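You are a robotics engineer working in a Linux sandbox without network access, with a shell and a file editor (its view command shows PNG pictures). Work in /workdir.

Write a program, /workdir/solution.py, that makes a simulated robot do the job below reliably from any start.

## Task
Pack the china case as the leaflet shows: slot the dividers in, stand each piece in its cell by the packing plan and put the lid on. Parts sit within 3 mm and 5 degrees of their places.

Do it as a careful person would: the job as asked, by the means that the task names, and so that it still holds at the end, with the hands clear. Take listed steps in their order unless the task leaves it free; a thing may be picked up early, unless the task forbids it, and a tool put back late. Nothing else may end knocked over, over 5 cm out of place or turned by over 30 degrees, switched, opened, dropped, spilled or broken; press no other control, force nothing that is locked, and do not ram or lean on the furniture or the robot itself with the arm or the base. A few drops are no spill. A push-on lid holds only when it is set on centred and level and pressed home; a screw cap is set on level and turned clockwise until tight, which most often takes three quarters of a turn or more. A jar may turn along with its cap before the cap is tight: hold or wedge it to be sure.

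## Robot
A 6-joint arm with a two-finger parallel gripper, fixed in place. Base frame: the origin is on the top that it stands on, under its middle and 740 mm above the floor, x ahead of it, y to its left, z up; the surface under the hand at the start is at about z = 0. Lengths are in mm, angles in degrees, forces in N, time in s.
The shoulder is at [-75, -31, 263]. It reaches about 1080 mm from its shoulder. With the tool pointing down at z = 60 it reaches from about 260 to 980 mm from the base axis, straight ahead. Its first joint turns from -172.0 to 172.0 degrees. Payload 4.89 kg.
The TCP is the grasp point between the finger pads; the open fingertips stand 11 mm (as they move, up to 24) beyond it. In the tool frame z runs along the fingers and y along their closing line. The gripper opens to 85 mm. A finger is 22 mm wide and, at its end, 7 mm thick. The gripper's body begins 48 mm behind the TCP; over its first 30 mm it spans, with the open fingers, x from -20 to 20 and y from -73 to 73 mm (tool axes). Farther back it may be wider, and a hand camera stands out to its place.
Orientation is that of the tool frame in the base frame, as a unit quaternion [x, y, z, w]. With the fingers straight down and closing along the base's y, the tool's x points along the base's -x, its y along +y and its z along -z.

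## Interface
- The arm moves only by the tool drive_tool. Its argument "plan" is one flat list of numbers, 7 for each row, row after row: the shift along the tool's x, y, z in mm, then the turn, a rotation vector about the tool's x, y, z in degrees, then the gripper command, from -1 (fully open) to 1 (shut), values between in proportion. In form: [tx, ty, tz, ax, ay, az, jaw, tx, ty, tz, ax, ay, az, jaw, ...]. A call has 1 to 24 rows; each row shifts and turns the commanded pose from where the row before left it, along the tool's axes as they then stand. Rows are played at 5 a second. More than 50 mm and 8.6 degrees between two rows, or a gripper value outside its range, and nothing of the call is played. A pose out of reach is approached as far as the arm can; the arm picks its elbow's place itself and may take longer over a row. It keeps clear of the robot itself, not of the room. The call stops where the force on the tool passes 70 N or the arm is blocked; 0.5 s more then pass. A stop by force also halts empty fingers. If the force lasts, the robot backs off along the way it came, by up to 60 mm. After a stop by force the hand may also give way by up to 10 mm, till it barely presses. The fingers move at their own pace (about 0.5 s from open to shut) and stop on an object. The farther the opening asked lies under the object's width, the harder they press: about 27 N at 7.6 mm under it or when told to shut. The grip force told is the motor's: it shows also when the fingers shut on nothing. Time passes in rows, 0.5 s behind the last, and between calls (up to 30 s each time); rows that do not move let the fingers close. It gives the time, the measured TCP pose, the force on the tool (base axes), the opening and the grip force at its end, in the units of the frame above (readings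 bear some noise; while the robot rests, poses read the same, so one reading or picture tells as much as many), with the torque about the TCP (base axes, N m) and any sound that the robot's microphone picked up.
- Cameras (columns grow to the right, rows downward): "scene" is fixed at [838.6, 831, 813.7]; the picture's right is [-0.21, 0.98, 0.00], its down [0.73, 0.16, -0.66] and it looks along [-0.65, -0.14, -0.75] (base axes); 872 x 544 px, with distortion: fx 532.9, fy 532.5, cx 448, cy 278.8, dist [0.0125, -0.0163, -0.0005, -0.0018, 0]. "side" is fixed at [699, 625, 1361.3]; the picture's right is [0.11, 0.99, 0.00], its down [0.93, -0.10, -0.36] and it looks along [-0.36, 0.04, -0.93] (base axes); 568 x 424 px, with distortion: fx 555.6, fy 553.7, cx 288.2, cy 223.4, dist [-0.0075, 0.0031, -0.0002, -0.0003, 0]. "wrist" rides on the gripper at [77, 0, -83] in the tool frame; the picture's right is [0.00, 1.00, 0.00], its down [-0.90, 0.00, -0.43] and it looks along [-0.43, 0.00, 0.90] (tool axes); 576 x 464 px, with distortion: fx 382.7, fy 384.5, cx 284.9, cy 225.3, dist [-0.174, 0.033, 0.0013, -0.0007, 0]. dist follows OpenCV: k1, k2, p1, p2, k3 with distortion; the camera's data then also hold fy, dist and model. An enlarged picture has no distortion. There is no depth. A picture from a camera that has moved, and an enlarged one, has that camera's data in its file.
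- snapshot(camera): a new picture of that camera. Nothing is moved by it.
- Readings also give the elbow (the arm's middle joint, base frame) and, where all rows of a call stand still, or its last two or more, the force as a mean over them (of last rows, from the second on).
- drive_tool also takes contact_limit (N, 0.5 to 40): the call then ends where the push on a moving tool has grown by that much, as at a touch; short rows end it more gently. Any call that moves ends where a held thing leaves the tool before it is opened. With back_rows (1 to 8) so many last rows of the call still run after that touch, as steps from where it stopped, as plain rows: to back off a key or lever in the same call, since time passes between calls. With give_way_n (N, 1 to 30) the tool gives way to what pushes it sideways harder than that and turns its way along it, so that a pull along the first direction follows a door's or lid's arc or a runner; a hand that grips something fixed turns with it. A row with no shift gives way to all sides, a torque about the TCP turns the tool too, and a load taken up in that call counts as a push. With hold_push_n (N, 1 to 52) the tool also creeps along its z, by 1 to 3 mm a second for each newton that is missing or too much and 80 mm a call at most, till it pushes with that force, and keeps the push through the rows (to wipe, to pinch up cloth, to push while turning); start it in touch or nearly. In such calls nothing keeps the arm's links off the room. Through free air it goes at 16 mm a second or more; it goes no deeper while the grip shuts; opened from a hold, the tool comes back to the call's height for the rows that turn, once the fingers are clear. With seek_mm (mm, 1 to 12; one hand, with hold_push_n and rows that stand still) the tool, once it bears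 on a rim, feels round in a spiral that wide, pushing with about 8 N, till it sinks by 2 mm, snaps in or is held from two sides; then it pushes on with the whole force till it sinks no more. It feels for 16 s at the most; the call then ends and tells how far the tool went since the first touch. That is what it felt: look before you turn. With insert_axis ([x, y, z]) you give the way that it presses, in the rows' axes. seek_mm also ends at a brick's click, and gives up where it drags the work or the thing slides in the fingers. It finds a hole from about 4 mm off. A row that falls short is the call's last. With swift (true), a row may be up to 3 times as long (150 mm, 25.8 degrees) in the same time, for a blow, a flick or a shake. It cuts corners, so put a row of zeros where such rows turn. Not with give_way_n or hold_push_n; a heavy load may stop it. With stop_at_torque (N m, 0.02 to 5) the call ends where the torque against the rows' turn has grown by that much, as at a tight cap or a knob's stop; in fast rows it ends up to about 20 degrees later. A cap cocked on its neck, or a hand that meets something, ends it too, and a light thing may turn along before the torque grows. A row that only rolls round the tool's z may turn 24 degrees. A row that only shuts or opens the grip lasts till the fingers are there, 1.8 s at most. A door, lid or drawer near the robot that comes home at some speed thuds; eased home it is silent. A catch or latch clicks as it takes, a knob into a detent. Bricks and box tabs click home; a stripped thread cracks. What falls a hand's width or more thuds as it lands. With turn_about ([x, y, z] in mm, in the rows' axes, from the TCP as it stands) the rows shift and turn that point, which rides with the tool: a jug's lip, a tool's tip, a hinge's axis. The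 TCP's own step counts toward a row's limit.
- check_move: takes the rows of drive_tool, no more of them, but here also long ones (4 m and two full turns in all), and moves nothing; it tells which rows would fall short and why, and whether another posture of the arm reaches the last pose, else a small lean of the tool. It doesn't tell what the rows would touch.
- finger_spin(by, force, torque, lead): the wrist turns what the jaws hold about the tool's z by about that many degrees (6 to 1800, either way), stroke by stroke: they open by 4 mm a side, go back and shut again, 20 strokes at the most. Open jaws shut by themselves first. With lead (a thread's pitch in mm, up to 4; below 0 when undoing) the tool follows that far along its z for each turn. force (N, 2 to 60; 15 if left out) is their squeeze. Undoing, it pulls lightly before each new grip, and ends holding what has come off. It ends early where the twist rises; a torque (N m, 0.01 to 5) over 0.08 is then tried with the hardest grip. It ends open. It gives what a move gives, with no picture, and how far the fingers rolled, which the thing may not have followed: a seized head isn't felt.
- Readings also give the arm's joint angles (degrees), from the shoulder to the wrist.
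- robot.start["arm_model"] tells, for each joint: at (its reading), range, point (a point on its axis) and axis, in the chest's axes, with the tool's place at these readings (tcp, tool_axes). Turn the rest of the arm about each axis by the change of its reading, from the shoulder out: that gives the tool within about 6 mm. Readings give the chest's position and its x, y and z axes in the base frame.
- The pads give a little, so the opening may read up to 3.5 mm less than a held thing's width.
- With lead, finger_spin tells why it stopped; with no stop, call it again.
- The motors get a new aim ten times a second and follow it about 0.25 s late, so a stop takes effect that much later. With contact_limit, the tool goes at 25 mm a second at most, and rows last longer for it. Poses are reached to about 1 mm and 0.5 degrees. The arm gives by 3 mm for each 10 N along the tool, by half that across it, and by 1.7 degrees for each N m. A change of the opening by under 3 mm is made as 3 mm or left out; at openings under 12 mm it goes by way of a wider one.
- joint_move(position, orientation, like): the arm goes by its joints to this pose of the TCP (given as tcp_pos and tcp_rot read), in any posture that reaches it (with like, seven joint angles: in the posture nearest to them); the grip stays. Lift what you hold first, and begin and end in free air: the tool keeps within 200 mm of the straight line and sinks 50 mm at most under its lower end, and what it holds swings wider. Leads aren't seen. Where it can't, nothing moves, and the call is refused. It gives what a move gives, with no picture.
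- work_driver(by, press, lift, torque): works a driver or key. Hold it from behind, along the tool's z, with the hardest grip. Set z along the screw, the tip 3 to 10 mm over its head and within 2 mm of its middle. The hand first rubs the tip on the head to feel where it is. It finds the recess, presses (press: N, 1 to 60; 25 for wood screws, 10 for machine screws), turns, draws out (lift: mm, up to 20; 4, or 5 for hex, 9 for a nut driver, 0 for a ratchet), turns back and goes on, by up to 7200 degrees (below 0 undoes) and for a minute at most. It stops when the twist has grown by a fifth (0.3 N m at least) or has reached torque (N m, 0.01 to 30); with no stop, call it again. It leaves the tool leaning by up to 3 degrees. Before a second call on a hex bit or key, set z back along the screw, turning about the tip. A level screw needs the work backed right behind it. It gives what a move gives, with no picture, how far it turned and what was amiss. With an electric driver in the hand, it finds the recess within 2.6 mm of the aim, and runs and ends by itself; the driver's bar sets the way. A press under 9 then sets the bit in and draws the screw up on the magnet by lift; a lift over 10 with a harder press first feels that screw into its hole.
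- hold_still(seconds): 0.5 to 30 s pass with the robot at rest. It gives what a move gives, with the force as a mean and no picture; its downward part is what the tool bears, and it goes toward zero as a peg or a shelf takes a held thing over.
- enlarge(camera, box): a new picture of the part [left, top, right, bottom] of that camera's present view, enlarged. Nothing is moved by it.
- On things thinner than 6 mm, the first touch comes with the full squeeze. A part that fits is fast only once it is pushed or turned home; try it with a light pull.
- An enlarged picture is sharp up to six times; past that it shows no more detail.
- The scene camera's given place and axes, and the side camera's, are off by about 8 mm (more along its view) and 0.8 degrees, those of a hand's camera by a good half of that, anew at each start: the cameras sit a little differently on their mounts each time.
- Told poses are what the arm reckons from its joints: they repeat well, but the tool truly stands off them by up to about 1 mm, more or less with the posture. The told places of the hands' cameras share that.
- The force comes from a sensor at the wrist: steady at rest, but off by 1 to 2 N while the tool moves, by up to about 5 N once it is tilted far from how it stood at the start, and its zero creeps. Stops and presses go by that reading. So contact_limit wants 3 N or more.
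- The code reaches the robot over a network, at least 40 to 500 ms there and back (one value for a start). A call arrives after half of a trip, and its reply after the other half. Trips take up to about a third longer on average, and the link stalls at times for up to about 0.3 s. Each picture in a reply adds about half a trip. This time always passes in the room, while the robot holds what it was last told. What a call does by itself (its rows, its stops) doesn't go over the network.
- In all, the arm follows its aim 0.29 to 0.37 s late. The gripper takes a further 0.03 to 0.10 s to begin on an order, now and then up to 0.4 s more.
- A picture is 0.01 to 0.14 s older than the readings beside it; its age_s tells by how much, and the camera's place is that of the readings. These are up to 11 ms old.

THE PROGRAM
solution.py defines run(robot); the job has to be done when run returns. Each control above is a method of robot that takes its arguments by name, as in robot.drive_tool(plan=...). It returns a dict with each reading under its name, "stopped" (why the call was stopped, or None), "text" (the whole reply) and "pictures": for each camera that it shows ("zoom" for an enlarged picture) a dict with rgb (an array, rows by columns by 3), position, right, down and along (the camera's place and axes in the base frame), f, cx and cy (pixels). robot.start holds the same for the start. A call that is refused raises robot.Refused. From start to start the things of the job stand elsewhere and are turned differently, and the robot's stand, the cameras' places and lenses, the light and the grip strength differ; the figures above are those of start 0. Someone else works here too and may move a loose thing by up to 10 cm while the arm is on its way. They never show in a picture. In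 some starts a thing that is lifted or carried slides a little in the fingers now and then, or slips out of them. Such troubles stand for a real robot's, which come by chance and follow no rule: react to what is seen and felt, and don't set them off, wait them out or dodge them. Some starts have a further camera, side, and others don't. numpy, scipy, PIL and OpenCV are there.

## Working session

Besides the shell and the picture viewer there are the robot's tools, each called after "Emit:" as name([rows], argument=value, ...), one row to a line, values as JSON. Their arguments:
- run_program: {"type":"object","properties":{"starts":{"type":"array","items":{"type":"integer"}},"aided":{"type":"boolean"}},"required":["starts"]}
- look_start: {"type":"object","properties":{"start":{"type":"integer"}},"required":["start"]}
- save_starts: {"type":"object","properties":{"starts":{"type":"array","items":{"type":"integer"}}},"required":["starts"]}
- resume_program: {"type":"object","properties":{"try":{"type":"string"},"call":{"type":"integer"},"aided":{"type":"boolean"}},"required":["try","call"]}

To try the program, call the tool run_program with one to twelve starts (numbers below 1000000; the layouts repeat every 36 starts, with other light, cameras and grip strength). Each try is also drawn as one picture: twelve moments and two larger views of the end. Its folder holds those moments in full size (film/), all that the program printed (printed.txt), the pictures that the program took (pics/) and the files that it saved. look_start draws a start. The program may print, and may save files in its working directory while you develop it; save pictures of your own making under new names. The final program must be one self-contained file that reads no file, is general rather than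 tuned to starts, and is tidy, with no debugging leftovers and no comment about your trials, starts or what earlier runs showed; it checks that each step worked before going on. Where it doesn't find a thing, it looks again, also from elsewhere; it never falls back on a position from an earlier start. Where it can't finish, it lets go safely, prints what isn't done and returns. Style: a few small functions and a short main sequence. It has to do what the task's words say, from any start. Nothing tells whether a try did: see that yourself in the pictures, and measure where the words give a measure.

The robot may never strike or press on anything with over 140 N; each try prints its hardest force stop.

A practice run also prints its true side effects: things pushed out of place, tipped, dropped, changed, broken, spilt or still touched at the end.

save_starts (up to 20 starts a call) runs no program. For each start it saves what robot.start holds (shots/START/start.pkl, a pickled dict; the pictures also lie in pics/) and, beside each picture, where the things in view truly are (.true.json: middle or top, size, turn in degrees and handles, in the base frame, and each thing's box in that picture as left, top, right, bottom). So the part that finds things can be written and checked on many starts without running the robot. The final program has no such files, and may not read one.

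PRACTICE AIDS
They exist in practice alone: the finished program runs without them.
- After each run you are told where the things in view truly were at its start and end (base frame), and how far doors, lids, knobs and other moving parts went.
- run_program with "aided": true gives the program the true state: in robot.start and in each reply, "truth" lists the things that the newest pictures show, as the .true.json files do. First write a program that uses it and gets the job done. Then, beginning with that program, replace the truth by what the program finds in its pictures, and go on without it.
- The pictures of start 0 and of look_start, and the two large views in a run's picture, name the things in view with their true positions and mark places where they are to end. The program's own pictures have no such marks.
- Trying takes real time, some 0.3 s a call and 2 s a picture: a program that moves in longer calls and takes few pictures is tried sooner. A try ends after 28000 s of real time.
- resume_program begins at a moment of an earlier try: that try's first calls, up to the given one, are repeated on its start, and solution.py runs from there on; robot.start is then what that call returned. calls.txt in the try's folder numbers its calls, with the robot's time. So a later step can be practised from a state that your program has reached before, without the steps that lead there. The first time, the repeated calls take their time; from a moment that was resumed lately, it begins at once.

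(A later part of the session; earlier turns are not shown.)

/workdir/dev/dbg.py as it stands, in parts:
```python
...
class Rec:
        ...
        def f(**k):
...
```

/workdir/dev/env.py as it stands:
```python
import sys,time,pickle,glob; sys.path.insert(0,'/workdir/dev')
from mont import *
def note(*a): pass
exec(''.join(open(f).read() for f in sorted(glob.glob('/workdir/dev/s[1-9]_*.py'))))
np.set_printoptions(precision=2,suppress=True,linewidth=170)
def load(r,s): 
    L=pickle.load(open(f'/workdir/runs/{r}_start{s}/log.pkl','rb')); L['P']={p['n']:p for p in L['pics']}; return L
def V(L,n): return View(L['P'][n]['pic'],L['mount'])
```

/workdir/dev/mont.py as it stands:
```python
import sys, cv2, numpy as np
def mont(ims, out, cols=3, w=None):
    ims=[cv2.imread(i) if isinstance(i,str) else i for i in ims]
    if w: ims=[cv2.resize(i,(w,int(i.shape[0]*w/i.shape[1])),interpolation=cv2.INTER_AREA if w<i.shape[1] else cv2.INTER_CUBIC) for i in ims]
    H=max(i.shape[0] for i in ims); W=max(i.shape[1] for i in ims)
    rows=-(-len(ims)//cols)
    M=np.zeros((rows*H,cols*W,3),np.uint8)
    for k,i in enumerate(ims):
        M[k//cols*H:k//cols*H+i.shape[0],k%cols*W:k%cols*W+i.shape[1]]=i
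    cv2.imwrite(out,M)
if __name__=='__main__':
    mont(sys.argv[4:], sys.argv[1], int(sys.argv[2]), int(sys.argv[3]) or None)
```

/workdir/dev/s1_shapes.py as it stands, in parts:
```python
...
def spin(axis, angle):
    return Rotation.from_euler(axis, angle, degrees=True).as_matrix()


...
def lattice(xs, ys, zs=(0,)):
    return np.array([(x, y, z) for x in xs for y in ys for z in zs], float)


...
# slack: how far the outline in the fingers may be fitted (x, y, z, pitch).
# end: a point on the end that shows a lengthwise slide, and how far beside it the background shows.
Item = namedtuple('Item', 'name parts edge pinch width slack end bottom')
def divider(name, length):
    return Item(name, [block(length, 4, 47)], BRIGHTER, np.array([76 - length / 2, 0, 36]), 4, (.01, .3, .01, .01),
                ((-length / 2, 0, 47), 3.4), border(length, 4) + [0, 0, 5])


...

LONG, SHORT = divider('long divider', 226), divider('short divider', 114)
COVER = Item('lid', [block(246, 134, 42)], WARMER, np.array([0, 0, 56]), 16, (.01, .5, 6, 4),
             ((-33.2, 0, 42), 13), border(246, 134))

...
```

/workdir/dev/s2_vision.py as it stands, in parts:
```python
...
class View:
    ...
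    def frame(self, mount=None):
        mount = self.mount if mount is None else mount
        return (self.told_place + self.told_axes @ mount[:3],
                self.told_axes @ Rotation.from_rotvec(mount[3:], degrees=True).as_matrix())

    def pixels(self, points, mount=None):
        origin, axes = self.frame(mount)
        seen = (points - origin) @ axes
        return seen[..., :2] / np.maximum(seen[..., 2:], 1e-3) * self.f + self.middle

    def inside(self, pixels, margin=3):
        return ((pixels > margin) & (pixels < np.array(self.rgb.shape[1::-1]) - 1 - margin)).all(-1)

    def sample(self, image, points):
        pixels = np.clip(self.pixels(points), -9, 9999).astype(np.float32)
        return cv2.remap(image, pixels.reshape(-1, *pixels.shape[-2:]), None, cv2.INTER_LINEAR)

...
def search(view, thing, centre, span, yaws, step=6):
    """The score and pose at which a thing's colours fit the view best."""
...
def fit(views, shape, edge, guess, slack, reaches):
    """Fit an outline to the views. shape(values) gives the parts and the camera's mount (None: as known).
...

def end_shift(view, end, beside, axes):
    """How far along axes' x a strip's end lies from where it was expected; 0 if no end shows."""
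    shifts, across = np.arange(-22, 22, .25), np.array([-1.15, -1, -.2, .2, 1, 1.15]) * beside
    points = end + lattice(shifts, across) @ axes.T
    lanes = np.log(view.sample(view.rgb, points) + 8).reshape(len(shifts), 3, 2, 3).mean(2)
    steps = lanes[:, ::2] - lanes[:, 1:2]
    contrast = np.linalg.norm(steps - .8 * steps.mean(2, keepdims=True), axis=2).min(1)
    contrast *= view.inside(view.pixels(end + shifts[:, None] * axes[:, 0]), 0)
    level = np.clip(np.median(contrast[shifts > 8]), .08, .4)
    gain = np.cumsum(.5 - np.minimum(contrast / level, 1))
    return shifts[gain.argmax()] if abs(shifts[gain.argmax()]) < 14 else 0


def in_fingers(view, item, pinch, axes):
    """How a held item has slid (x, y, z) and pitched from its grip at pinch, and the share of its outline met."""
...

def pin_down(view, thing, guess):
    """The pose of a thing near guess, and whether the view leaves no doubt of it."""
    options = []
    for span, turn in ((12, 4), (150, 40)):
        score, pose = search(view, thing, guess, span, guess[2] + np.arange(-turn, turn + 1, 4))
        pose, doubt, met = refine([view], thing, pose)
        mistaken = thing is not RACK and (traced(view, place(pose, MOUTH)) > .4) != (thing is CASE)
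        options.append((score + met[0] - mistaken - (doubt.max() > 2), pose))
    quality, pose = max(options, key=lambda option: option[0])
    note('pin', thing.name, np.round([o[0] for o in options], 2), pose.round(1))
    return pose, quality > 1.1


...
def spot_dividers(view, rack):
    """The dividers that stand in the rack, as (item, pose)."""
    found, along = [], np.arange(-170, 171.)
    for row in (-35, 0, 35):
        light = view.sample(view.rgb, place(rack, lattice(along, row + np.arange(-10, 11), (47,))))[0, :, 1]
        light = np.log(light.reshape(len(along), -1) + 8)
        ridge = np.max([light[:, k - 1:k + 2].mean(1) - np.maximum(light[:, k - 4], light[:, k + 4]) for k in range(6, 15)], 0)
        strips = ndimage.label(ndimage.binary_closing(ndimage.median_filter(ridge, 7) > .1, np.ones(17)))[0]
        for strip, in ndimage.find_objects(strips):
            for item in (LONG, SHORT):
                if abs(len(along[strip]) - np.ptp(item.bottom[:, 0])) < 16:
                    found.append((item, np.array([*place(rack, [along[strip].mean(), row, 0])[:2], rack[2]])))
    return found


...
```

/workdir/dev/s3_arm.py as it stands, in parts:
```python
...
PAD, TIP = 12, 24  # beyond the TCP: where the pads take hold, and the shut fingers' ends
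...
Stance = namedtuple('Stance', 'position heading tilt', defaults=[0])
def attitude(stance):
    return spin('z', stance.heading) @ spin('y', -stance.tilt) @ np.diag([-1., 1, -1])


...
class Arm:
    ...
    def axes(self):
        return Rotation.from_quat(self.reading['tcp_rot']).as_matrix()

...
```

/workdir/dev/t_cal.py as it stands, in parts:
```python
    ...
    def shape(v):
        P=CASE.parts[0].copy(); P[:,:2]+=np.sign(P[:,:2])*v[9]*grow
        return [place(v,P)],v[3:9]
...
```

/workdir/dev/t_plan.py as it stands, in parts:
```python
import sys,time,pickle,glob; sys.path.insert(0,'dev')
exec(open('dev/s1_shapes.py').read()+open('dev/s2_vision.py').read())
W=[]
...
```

View /workdir/v/a.png

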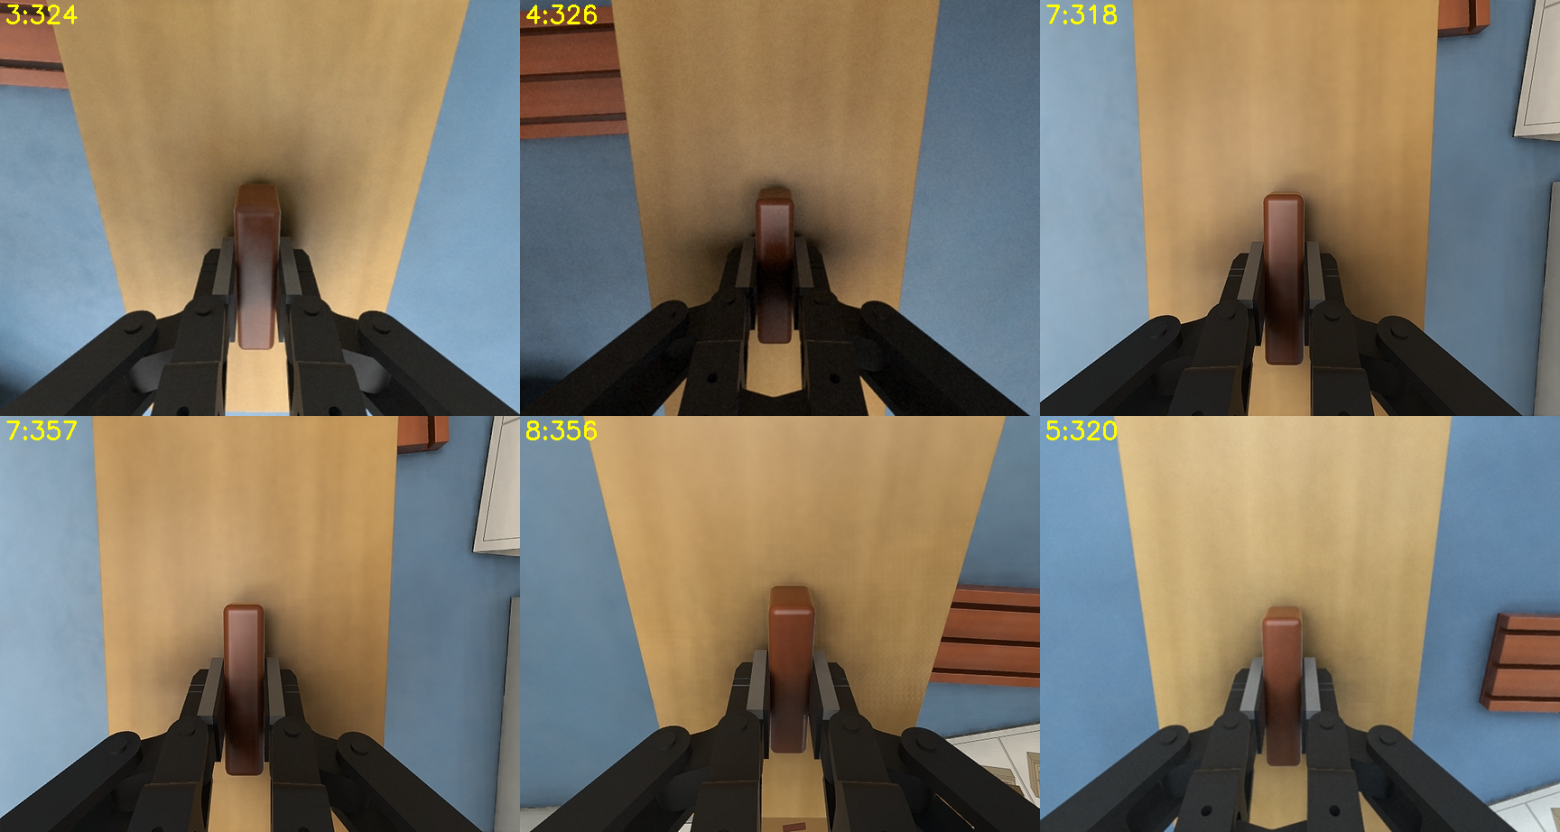

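```bash
cd /workdir; cat > /tmp/a.py <<'E'
exec(open('/workdir/dev/env.py').read())
def handle_shift(view, end, axes):
    shifts = np.arange(-14, 14, .2)
    light = view.sample(view.rgb, end + lattice(shifts, (-3, 0, 3)) @ axes.T)[0, :, 1].reshape(-1, 3).mean(1)
    return shifts[ndimage.gaussian_filter1d(light, 3, order=1).argmax()]
for d in sorted(glob.glob('/workdir/runs/01[35]_*')):
    r,s=d.split('/')[-1].split('_start'); T=open(d+'/log.txt').read().split('\n')
    ns=[int(T[i-1].split()[0]) for i,l in enumerate(T) if l.startswith('# slid lid')]
    if not ns: continue
    L=load(r,s)
    for n in ns:
        p=L['P'][n]; v=V(L,n); A=p['axes']; h=np.degrees(np.arctan2(-A[0,1],A[1,1])); tilt=round(np.degrees(np.arcsin(A[:,2]@spin('z',h)[:,0]))/10)*10
        level=A@attitude(Stance(None,0,tilt)).T; pinch=p['pos']+PAD*A[:,2]
        val,met=in_fingers(v,COVER._replace(end=None),pinch,level)
        ax=level@spin('y',val[3]); e=pinch+((np.array([35,0,66.])-COVER.pinch)@spin('y',val[3]).T+val[:3])@level.T
        # truth averaged over neighbouring calls
        i=next(i for i,l in enumerate(T) if l.startswith('%d pic'%n)); import re
        tr=np.mean([[float(x) for x in m[1].split()] for l in T[i-4:i+6] for m in [re.search(r'lid \[(.*?)\] yaw',l)] if m and '|' in l],0)
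        nom=np.array([12*np.sin(np.radians(tilt)),0,-23-12*np.cos(np.radians(tilt))])
        print(r,s,n,tilt,val.round(1),round(handle_shift(v,e,ax),1),'true',(tr-nom).round(1))
E
python3 /tmp/a.py
```

```text
013 12 331 0 [ 0.   0.3  0.7 -0.1] -1.6 true [-0.1  0.3  0.7]
013 22 334 0 [ 0.  -0.1 -0.4  0.1] -1.4 true [-0.2 -0.  -0.1]
015 3 324 0 [ 0.   0.6  0.4 -0.5] -0.6 true [1.  0.2 0.3]
015 4 326 -10 [-0.  -0.4 -0.8 -0. ] -0.6 true [-0.3 -0.  -0.5]
015 5 320 -10 [ 0.  -0.8 -0.  -0.5] -2.0 true [-0.6  0.2 -0.6]
015 6 317 -10 [ 0.  -0.2  0.1  0. ] -1.6 true [ 0.3 -0.1  0.6]
015 7 318 -20 [-0.  -0.5 -0.8 -0.1] -0.2 true [ 0.3 -0.1 -1.2]
015 7 357 -20 [-0.  -1.1 -1.4 -0. ] -2.6 true [-2.  -0.2 -1.6]
015 7 397 -20 [-0.  -1.1 -1.6  0.3] -2.2 true [-2.2  0.2 -2. ]
015 7 436 -20 [ 0.  -0.4 -1.3 -0.2] -2.2 true [-1.6 -0.1 -1. ]
015 8 356 0 [-0.  -0.4 -4.2  0. ] -3.2 true [-2.1  0.5 -4.2]
```

```bash
cd /workdir; for s in 6 5; do grep -E "calibrate|# pin case" runs/015_start$s/log.txt | cut -c1-130; sed -n '/^1[0-9][0-9] .*/,$p' runs/015_start$s/log.txt | sed -n '/gripped short/,/pressed/p' | head -19 | grep -v '^# go' | sed 's/insert_=\[[^]]*\]//; s/stopped in row/STOP/; s/: the force on the tool changed by*//; s/short divider//' | cut -c1-175; done
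```

```text
# pin case [1.83 1.83] [ 643.6 -165.9  124.8]
# calibrate [ 640.64 -165.77  124.89] [ 3.51 -0.82 -7.23 -0.1  -0.14 -0.19] [0.98 1.   1.   0.98 1.   1.   0.83 1.   0.88 0.83]
# pin case [1.76 1.76] [ 641.1 -165.8  304.8]
# pin case [1.73 1.73] [ 639.4 -163.9  305. ]
# pin case [1.84 1.84] [ 638.2 -164.3  305.2]
# pin case [1.83 1.83] [ 635.7 -165.6  305.2]
# pin case [1.3 1.3] [ 634.2 -166.1  304.9]
# gripped 
109 t213 r7  [487.9  93.9 169.7] h127.5 F [-0.3, 0.0, -0.1] T [-0.02, -0.04, -0.03] o 4.0  |  [-19.2  -0.5 -22.7] yaw -1 tilt 0
110 t218 r24  [590.2 -58.5 170. ] h-39.7 F [-0.8, 0.9, -0.3] T [-0.15, -0.12, -0.02] o 4.0  |  [-19.   -0.9 -23. ] yaw -0 tilt 0
111 t222 r15  [ 653.8 -153.4  170.6] h-144.4 F [-0.1, 0.5, -0.1] T [-0.1, -0.01, -0.02] o 4.0  |  [-19.8   0.2 -22.6] yaw 0 tilt 0
112 pic wrist |  [-19.8   0.2 -22.6] yaw 0 tilt 0
# still [0.35 0.08 0.1 ] [0.89]
# slid  [-2.3 -0.4 -0.  -0. ] 0.62 0
113 t224 r2  [ 620.8 -176.6  169.9] h-145.1 F [-0.4, 1.0, -0.2] T [-0.12, -0.05, 0.0] o 4.0  |  [-18.5   0.  -22.9] yaw 0 tilt 1
114 t227 r13 contact=4 [ 621.3 -177.3  104.6] h-145.0 F [0.0, 0.5, -0.6] T [-0.08, 0.0, 0.02] o 4.0  |  [-19.3  -0.2 -22.6] yaw -0 tilt 0
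115 t228 r2  [ 621.2 -176.5  105.9] h-144.6 F [-0.4, 0.8, -0.3] T [-0.13, -0.06, -0.01] o 4.0  |  [-19.5  -0.2 -22.9] yaw -0 tilt 0
116 t230 r2  [ 620.5 -176.5  104.8] h-144.8 F [0.1, 0.7, 0.2] T [-0.1, 0.04, 0.01] o 4.0  |  [-19.3  -0.5 -22.8] yaw -0 tilt 0
117 t232 r24 contact=3 [ 620.9 -176.6   91.6] h-144.8 F [0.2, 0.7, 0.5] T [-0.06, -0.13, 0.02] o 4.0 STOP 9 |  [-18.4   0.  -22.6] yaw -0 tilt 0
118 t238 r24 hold_pu=3.5  [ 621.8 -176.2   85.7] h-144.8 F [3.4, 3.1, 1.7] T [0.01, -0.18, 0.01] o 4.0  |  [-19.7   0.2 -22.7] yaw -0 tilt 0
119 t239 r19 contact=3 [ 621.5 -176.4   82.4] h-144.8 F [2.5, 0.5, -1.3] T [-0.05, -0.19, 0.05] o 4.0 STOP 4 |  [-19.2  -0.4 -22.4] yaw -0 tilt 0
# wiggled 1 31.4
120 t245 r24 hold_pu=3.5  [ 620.1 -176.8   67.3] h-144.8 F [-0.2, 0.9, -0.4] T [-0.16, -0.1, 0.03] o 4.0  |  [-19.2   0.3 -22.3] yaw -0 tilt 0
121 t247 r10 contact=3 [ 620.3 -176.8   52.1] h-145.0 F [-0.1, 0.5, 0.2] T [-0.04, -0.07, 0.03] o 4.0 STOP 10 | long divider [-19.1   0.2 -23.1] yaw 90 tilt 0
# pin case [1.86 1.85] [ 574.4 -250.2   20.4]
# calibrate [ 577.35 -242.62   20.4 ] [ 5.83 -2.6  -8.01  0.14 -0.13  0.02] [1.   1.   0.99 1.   1.   1.   0.83 0.71 0.98 0.84]
# pin case [1.81 1.81] [ 577.5 -243.   200.4]
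# pin case [1.71 1.71] [ 577.3 -242.2  200.6]
# pin case [1.83 1.83] [ 578.3 -239.6  200.8]
# pin case [1.66 1.66] [ 578.7 -238.   200.8]
# pin case [1.28 1.28] [ 578.9 -236.6  200.5]
# gripped 
110 t237 r7  [503.4  31.4 169.6] h108.6 F [-0.8, -0.4, 0.1] T [0.08, -0.1, 0.0] o 4.0  |  [-17.3  -0.1 -21.6] yaw 0 tilt 0
111 t240 r9  [ 586.2 -255.7  169.1] h111.0 F [-0.3, -0.1, 0.1] T [0.02, -0.03, 0.02] o 4.0  |  [-17.3   0.4 -22.1] yaw -0 tilt 1
112 pic wrist |  [-17.3   0.4 -22.1] yaw -0 tilt 1
# still [-0.06 -0.17  0.04] [0.9]
# slid  [-1.7  1.   0.   0. ] 0.64 0
113 t242 r2  [ 571.3 -220.   169.5] h110.5 F [-0.6, -0.8, 0.3] T [0.12, -0.1, 0.01] o 4.0  |  [-17.9   0.6 -21.5] yaw 0 tilt 0
114 t245 r13 contact=4 [ 571.8 -220.1  105. ] h111.0 F [-0.6, -0.2, 0.7] T [0.02, -0.07, 0.02] o 4.0  |  [-18.    0.3 -22. ] yaw -0 tilt 0
115 t247 r2  [ 572.  -219.2  104.9] h110.7 F [-0.4, 0.0, 0.1] T [0.01, -0.05, 0.02] o 4.0  |  [-17.8   0.3 -21.9] yaw 0 tilt 0
116 t248 r2  [ 572.  -220.   105.4] h110.5 F [-0.3, -0.1, 0.4] T [0.02, -0.04, 0.0] o 4.0  |  [-18.    0.3 -21.4] yaw 0 tilt 0
117 t251 r24 contact=3 [ 572.1 -220.6   90.1] h110.8 F [-0.5, -0.2, 0.9] T [-0.03, -0.02, -0.01] o 4.0 STOP 10 |  [-17.4   0.3 -22.1] yaw 0 tilt 0
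118 t256 r24 hold_pu=3.5  [ 571.8 -221.7   88. ] h110.5 F [-1.2, -3.7, 3.2] T [0.07, 0.09, 0.09] o 4.0  |  [-17.4  -0.1 -22. ] yaw 0 tilt 0
119 t258 r20 contact=3 [ 571.9 -221.4   84.7] h110.8 F [-0.4, -0.7, -0.1] T [0.0, -0.05, -0.01] o 4.0 STOP 4 |  [-17.7   0.2 -21.7] yaw 0 tilt 0
# wiggled 1 33.7
120 t264 r24 hold_pu=3.5  [ 572.  -220.3   75. ] h110.7 F [0.5, -1.2, 0.3] T [0.03, -0.05, -0.01] o 4.0  |  [-17.7   0.3 -22. ] yaw 0 tilt 0
121 t267 r14 contact=3 [ 571.7 -220.8   51.2] h110.8 F [0.2, 0.0, 0.5] T [-0.05, 0.05, 0.01] o 4.0 STOP 14 | long divider [-17.4  -0.1 -22.2] yaw -90 tilt 0
# wiggled 1.6 0.2
```

```bash
cd /workdir; cat > dev/t_div.py <<'E'
exec(open('/workdir/dev/env.py').read())
import re
out=[]
for d in sorted(glob.glob('/workdir/runs/01[35]_*')):
    r,s=d.split('/')[-1].split('_start'); T=open(d+'/log.txt').read().split('\n'); L=None; row=[]
    for i,l in enumerate(T):
        if not re.match(r'# slid (long|short)',l): continue
        n=int(next(x for x in T[i::-1] if ' pic ' in x).split()[0]); item=LONG if 'long' in l else SHORT
        L=L or load(r,s)
        p=L['P'][n]; v=V(L,n); A=p['axes']; h=np.degrees(np.arctan2(-A[0,1],A[1,1])); tilt=round(np.degrees(np.arcsin(A[:,2]@spin('z',h)[:,0]))/10)*10
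        level=A@attitude(Stance(None,0,tilt)).T; pinch=p['pos']+PAD*A[:,2]
        val,met=in_fingers(v,item,pinch,level)
        tr=np.mean([[float(x) for x in m[1].split()] for l in T[i-4:i+7] for m in [re.search(item.name+r' \[(.*?)\] yaw',l)] if m and '|' in l],0)
        nom=np.array([12*np.sin(np.radians(tilt))-item.pinch[0],0,-10-12*np.cos(np.radians(tilt))])
        row.append('%d:%.1f/%.1f(y%.1f t%d)'%(n,val[0],(tr-nom)[0],val[1],tilt)); out.append(val[0]-(tr-nom)[0])
    if row: print(r,s,L['mount'][:3].round(1),*row[:4])
print(np.mean(out),np.std(out))
E
python3 dev/t_div.py; python3 - <<'E'
exec(open('/workdir/dev/env.py').read())
ims=[]
for s,n in ((6,112),(5,112),(3,76),(8,76)):
    L=load('015',s); n=min(L['P'],key=lambda k:abs(k-n)); im=L['P'][n]['pic']['rgb'][...,::-1]; H,W=im.shape[:2]; print(im.shape)
    ims.append(cv2.resize(im[:H//3,W//2-W//8:W//2+W//8],None,fx=2.6,fy=2.6))
mont(ims,'/workdir/v/a.png',4,380)
E
```

```text
013 0 [ 1.1  1.1 -2.3] 42:-0.5/-1.4(y-0.0 t0) 71:-0.7/0.6(y-0.4 t0) 101:-0.8/0.4(y-0.3 t0) 130:-0.8/0.4(y-0.2 t0)
013 12 [-5.2  0.8  0.6] 43:-0.3/0.1(y0.5 t0) 73:-1.0/-0.0(y-0.4 t0) 104:-1.2/-0.3(y-0.4 t0) 134:-0.8/0.1(y-0.4 t0)
013 22 [ 4.9 -1.1  2.2] 47:0.3/0.5(y-0.1 t0) 76:-1.3/0.2(y0.6 t0) 107:-0.5/-0.4(y0.2 t0) 137:-0.3/-0.6(y0.2 t-10)
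013 3 [-1.   0.9  2. ] 42:0.8/-0.3(y-0.0 t0) 72:-0.0/0.4(y-0.4 t0) 105:-0.0/0.1(y-0.3 t0) 136:0.5/0.3(y-0.3 t0)
015 10 [ 2.5  5.  -7.9] 45:0.7/0.0(y0.4 t0) 77:0.2/0.8(y0.7 t0) 108:0.2/0.8(y0.9 t0) 138:0.2/0.7(y1.0 t0)
015 2 [-0.8  0.6 -2. ] 43:0.3/0.5(y0.0 t0)
015 3 [-1.1  0.9  1.8] 43:-0.5/-0.7(y0.3 t0) 73:-0.0/0.3(y-0.3 t0) 106:0.2/0.4(y-0.4 t0) 138:0.7/0.8(y-0.3 t0)
015 4 [  0.4  -0.4 -14.6] 48:-2.0/-1.0(y-0.5 t0) 80:-2.0/-0.5(y0.2 t0) 110:-1.7/-0.1(y0.3 t0) 143:-1.2/0.4(y0.2 t0)
015 5 [ 5.8 -2.6 -8. ] 43:0.2/1.3(y-0.5 t0) 75:-2.3/1.2(y0.8 t0) 112:-1.7/1.3(y1.0 t0) 146:-1.8/1.8(y0.1 t0)
015 6 [ 3.5 -0.8 -7.2] 45:-1.8/-0.2(y0.1 t0) 78:-2.5/-0.8(y-0.6 t0) 112:-2.3/-0.2(y-0.4 t0) 147:-2.2/-0.4(y0.0 t0)
015 7 [ 5.1 -1.4 -0.6] 45:-0.2/-0.1(y0.4 t0) 79:-1.0/-0.2(y0.1 t0) 113:-0.2/0.1(y0.2 t0) 147:-0.2/0.4(y-0.0 t0)
015 8 [-5.   1.5  5.8] 43:1.5/0.4(y-0.8 t0) 73:-0.2/1.2(y0.2 t0) 105:0.5/1.8(y-0.4 t0) 136:0.0/1.0(y-0.2 t0)
015 9 [-2.4  2.3  6.3] 45:1.0/0.1(y-0.1 t0) 77:1.3/1.9(y0.2 t0) 127:0.5/1.1(y0.3 t0)
-0.7759320945123322 1.0239723759492139
(461, 576, 3)
(461, 576, 3)
(461, 576, 3)
(461, 576, 3)
```

View /workdir/v/a.png

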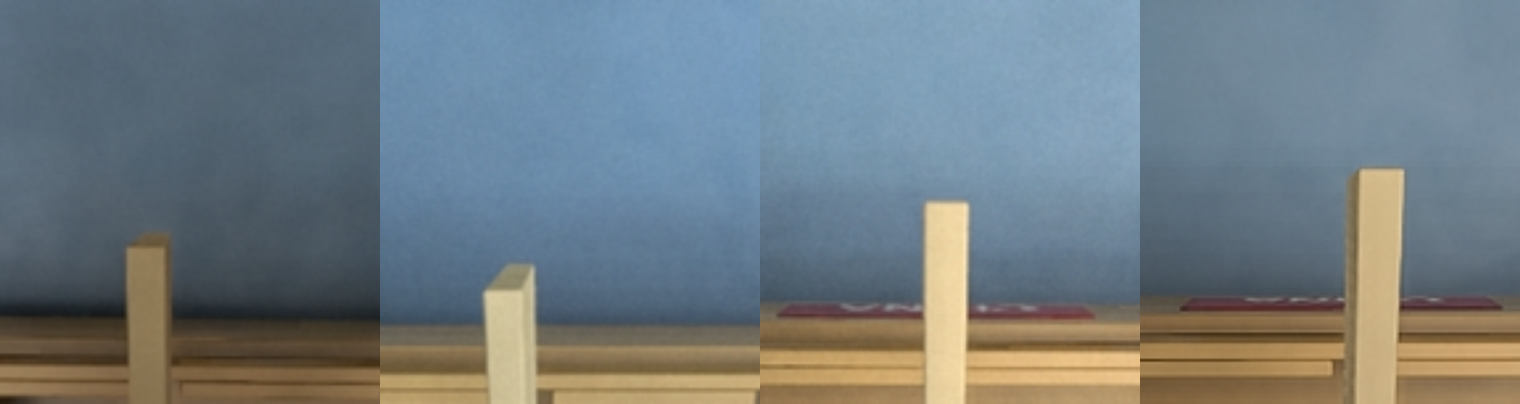

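```bash
cd /workdir; python3 - <<'E'
p='dev/s2_vision.py'; s=open(p).read()
a=s.index('def end_shift('); b=s.index('def pin_down(')
s=s[:a]+'''def divider_shift(view, end, axes):
    """How far along axes' x a divider's rear end lies from where it was expected; 0 if no end shows."""
    shifts = np.arange(-22, 22, .25)
    points = end + lattice(shifts, (-3.9, -3.4, -.7, .7, 3.4, 3.9)) @ axes.T
    lanes = np.log(view.sample(view.rgb, points) + 8).reshape(len(shifts), 3, 2, 3).mean(2)
    steps = lanes[:, ::2] - lanes[:, 1:2]
    contrast = np.linalg.norm(steps - .8 * steps.mean(2, keepdims=True), axis=2).min(1)
    contrast *= view.inside(view.pixels(end + shifts[:, None] * axes[:, 0]), 0)
    level = np.clip(np.median(contrast[shifts > 8]), .08, .4)
    shift = shifts[np.cumsum(.5 - np.minimum(contrast / level, 1)).argmax()]
    lens = (view.frame()[0] - end) @ axes  # from behind, the outline ends at the lower corner
    return shift + max(shift - lens[0], 0) * 42 / lens[2] if abs(shift) < 14 else 0


def handle_shift(view, end, axes):
    """How far along axes' x the dark handle's front end lies from where it was expected."""
    shifts = np.arange(-14, 14, .2)
    light = view.sample(view.rgb, end + lattice(shifts, (-3, 0, 3)) @ axes.T)[0, :, 1].reshape(-1, 3).mean(1)
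    return shifts[ndimage.gaussian_filter1d(light, 3, order=1).argmax()]


def in_fingers(view, item, pinch, axes):
    """How a held item has slid (x, y, z) and pitched from its grip at pinch, and the share of its outline met."""
    def placed(points, values):
        return pinch + ((points - item.pinch) @ spin('y', values[3]).T + values[:3]) @ axes.T

    fits = [fit([view], lambda values: ([placed(part, values) for part in item.parts], None), item.edge,
                np.multiply(item.slack, start), item.slack, (4, 2.5, 1.5, .8, .5))
            for start in ((0, 0, 0, 0), (-1, 0, 0, 0), (1, 0, 0, 0), (0, 0, -1, 0))]
    values, _, met = max(fits, key=lambda found: found[2][0])
    if item.end:
        shift = handle_shift if item is COVER else divider_shift
        values[0] += shift(view, placed(item.end, values), axes @ spin('y', values[3]))
    return values * [1, 0, 1, 1], met[0]  # the fingers keep it in their middle


'''+s[b:]
s=s.replace("row + np.arange(-10, 11), (47,)","row + np.arange(-13, 14), (47,)").replace("for k in range(6, 15)], 0)","for k in range(5, 22)], 0)")
open(p,'w').write(s)
p='dev/s1_shapes.py'; s=open(p).read()
s=s.replace("((-length / 2, 0, 47), 3.4), border","(-length / 2, 0, 47), border").replace("((-33.2, 0, 42), 13), border","(34.4, 0, 65.4), border")
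s=s.replace("# end: a point on the end that shows a lengthwise slide, and how far beside it the background shows.","# end: a point on the end that shows a lengthwise slide. bottom: points that keep off the things below.")
open(p,'w').write(s)
E
python3 dev/t_div.py | sed 's/(y[^)]*)//g'
```

```text
013 0 [ 1.1  1.1 -2.3] 42:-0.5/-1.4 71:-0.7/0.6 101:-0.7/0.4 130:-0.7/0.4
013 12 [-5.2  0.8  0.6] 43:-0.3/0.1 73:-1.0/-0.0 104:-1.2/-0.3 134:-0.8/0.1
013 22 [ 4.9 -1.1  2.2] 47:1.0/0.5 76:-1.1/0.2 107:-0.5/-0.4 137:-0.3/-0.6
013 3 [-1.   0.9  2. ] 42:0.8/-0.3 72:-0.0/0.4 105:-0.0/0.1 136:0.5/0.3
015 10 [ 2.5  5.  -7.9] 45:0.7/0.0 77:0.2/0.8 108:0.2/0.8 138:0.2/0.7
015 2 [-0.8  0.6 -2. ] 43:1.1/0.5
015 3 [-1.1  0.9  1.8] 43:-0.5/-0.7 73:-0.0/0.3 106:0.2/0.4 138:0.7/0.8
015 4 [  0.4  -0.4 -14.6] 48:-0.3/-1.0 80:-0.4/-0.5 110:0.0/-0.1 143:0.7/0.4
015 5 [ 5.8 -2.6 -8. ] 43:3.4/1.3 75:-0.1/1.2 112:0.7/1.3 146:0.7/1.8
015 6 [ 3.5 -0.8 -7.2] 45:-0.3/-0.2 78:-1.4/-0.8 112:-1.1/-0.2 147:-1.0/-0.4
015 7 [ 5.1 -1.4 -0.6] 45:0.8/-0.1 79:-0.4/-0.2 113:0.5/0.1 147:0.6/0.4
015 8 [-5.   1.5  5.8] 43:1.5/0.4 73:-0.2/1.2 105:0.5/1.8 136:0.0/1.0
015 9 [-2.4  2.3  6.3] 45:1.0/0.1 77:1.3/1.9 127:0.5/1.1
-0.20560230076027372 0.78977858940862
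```

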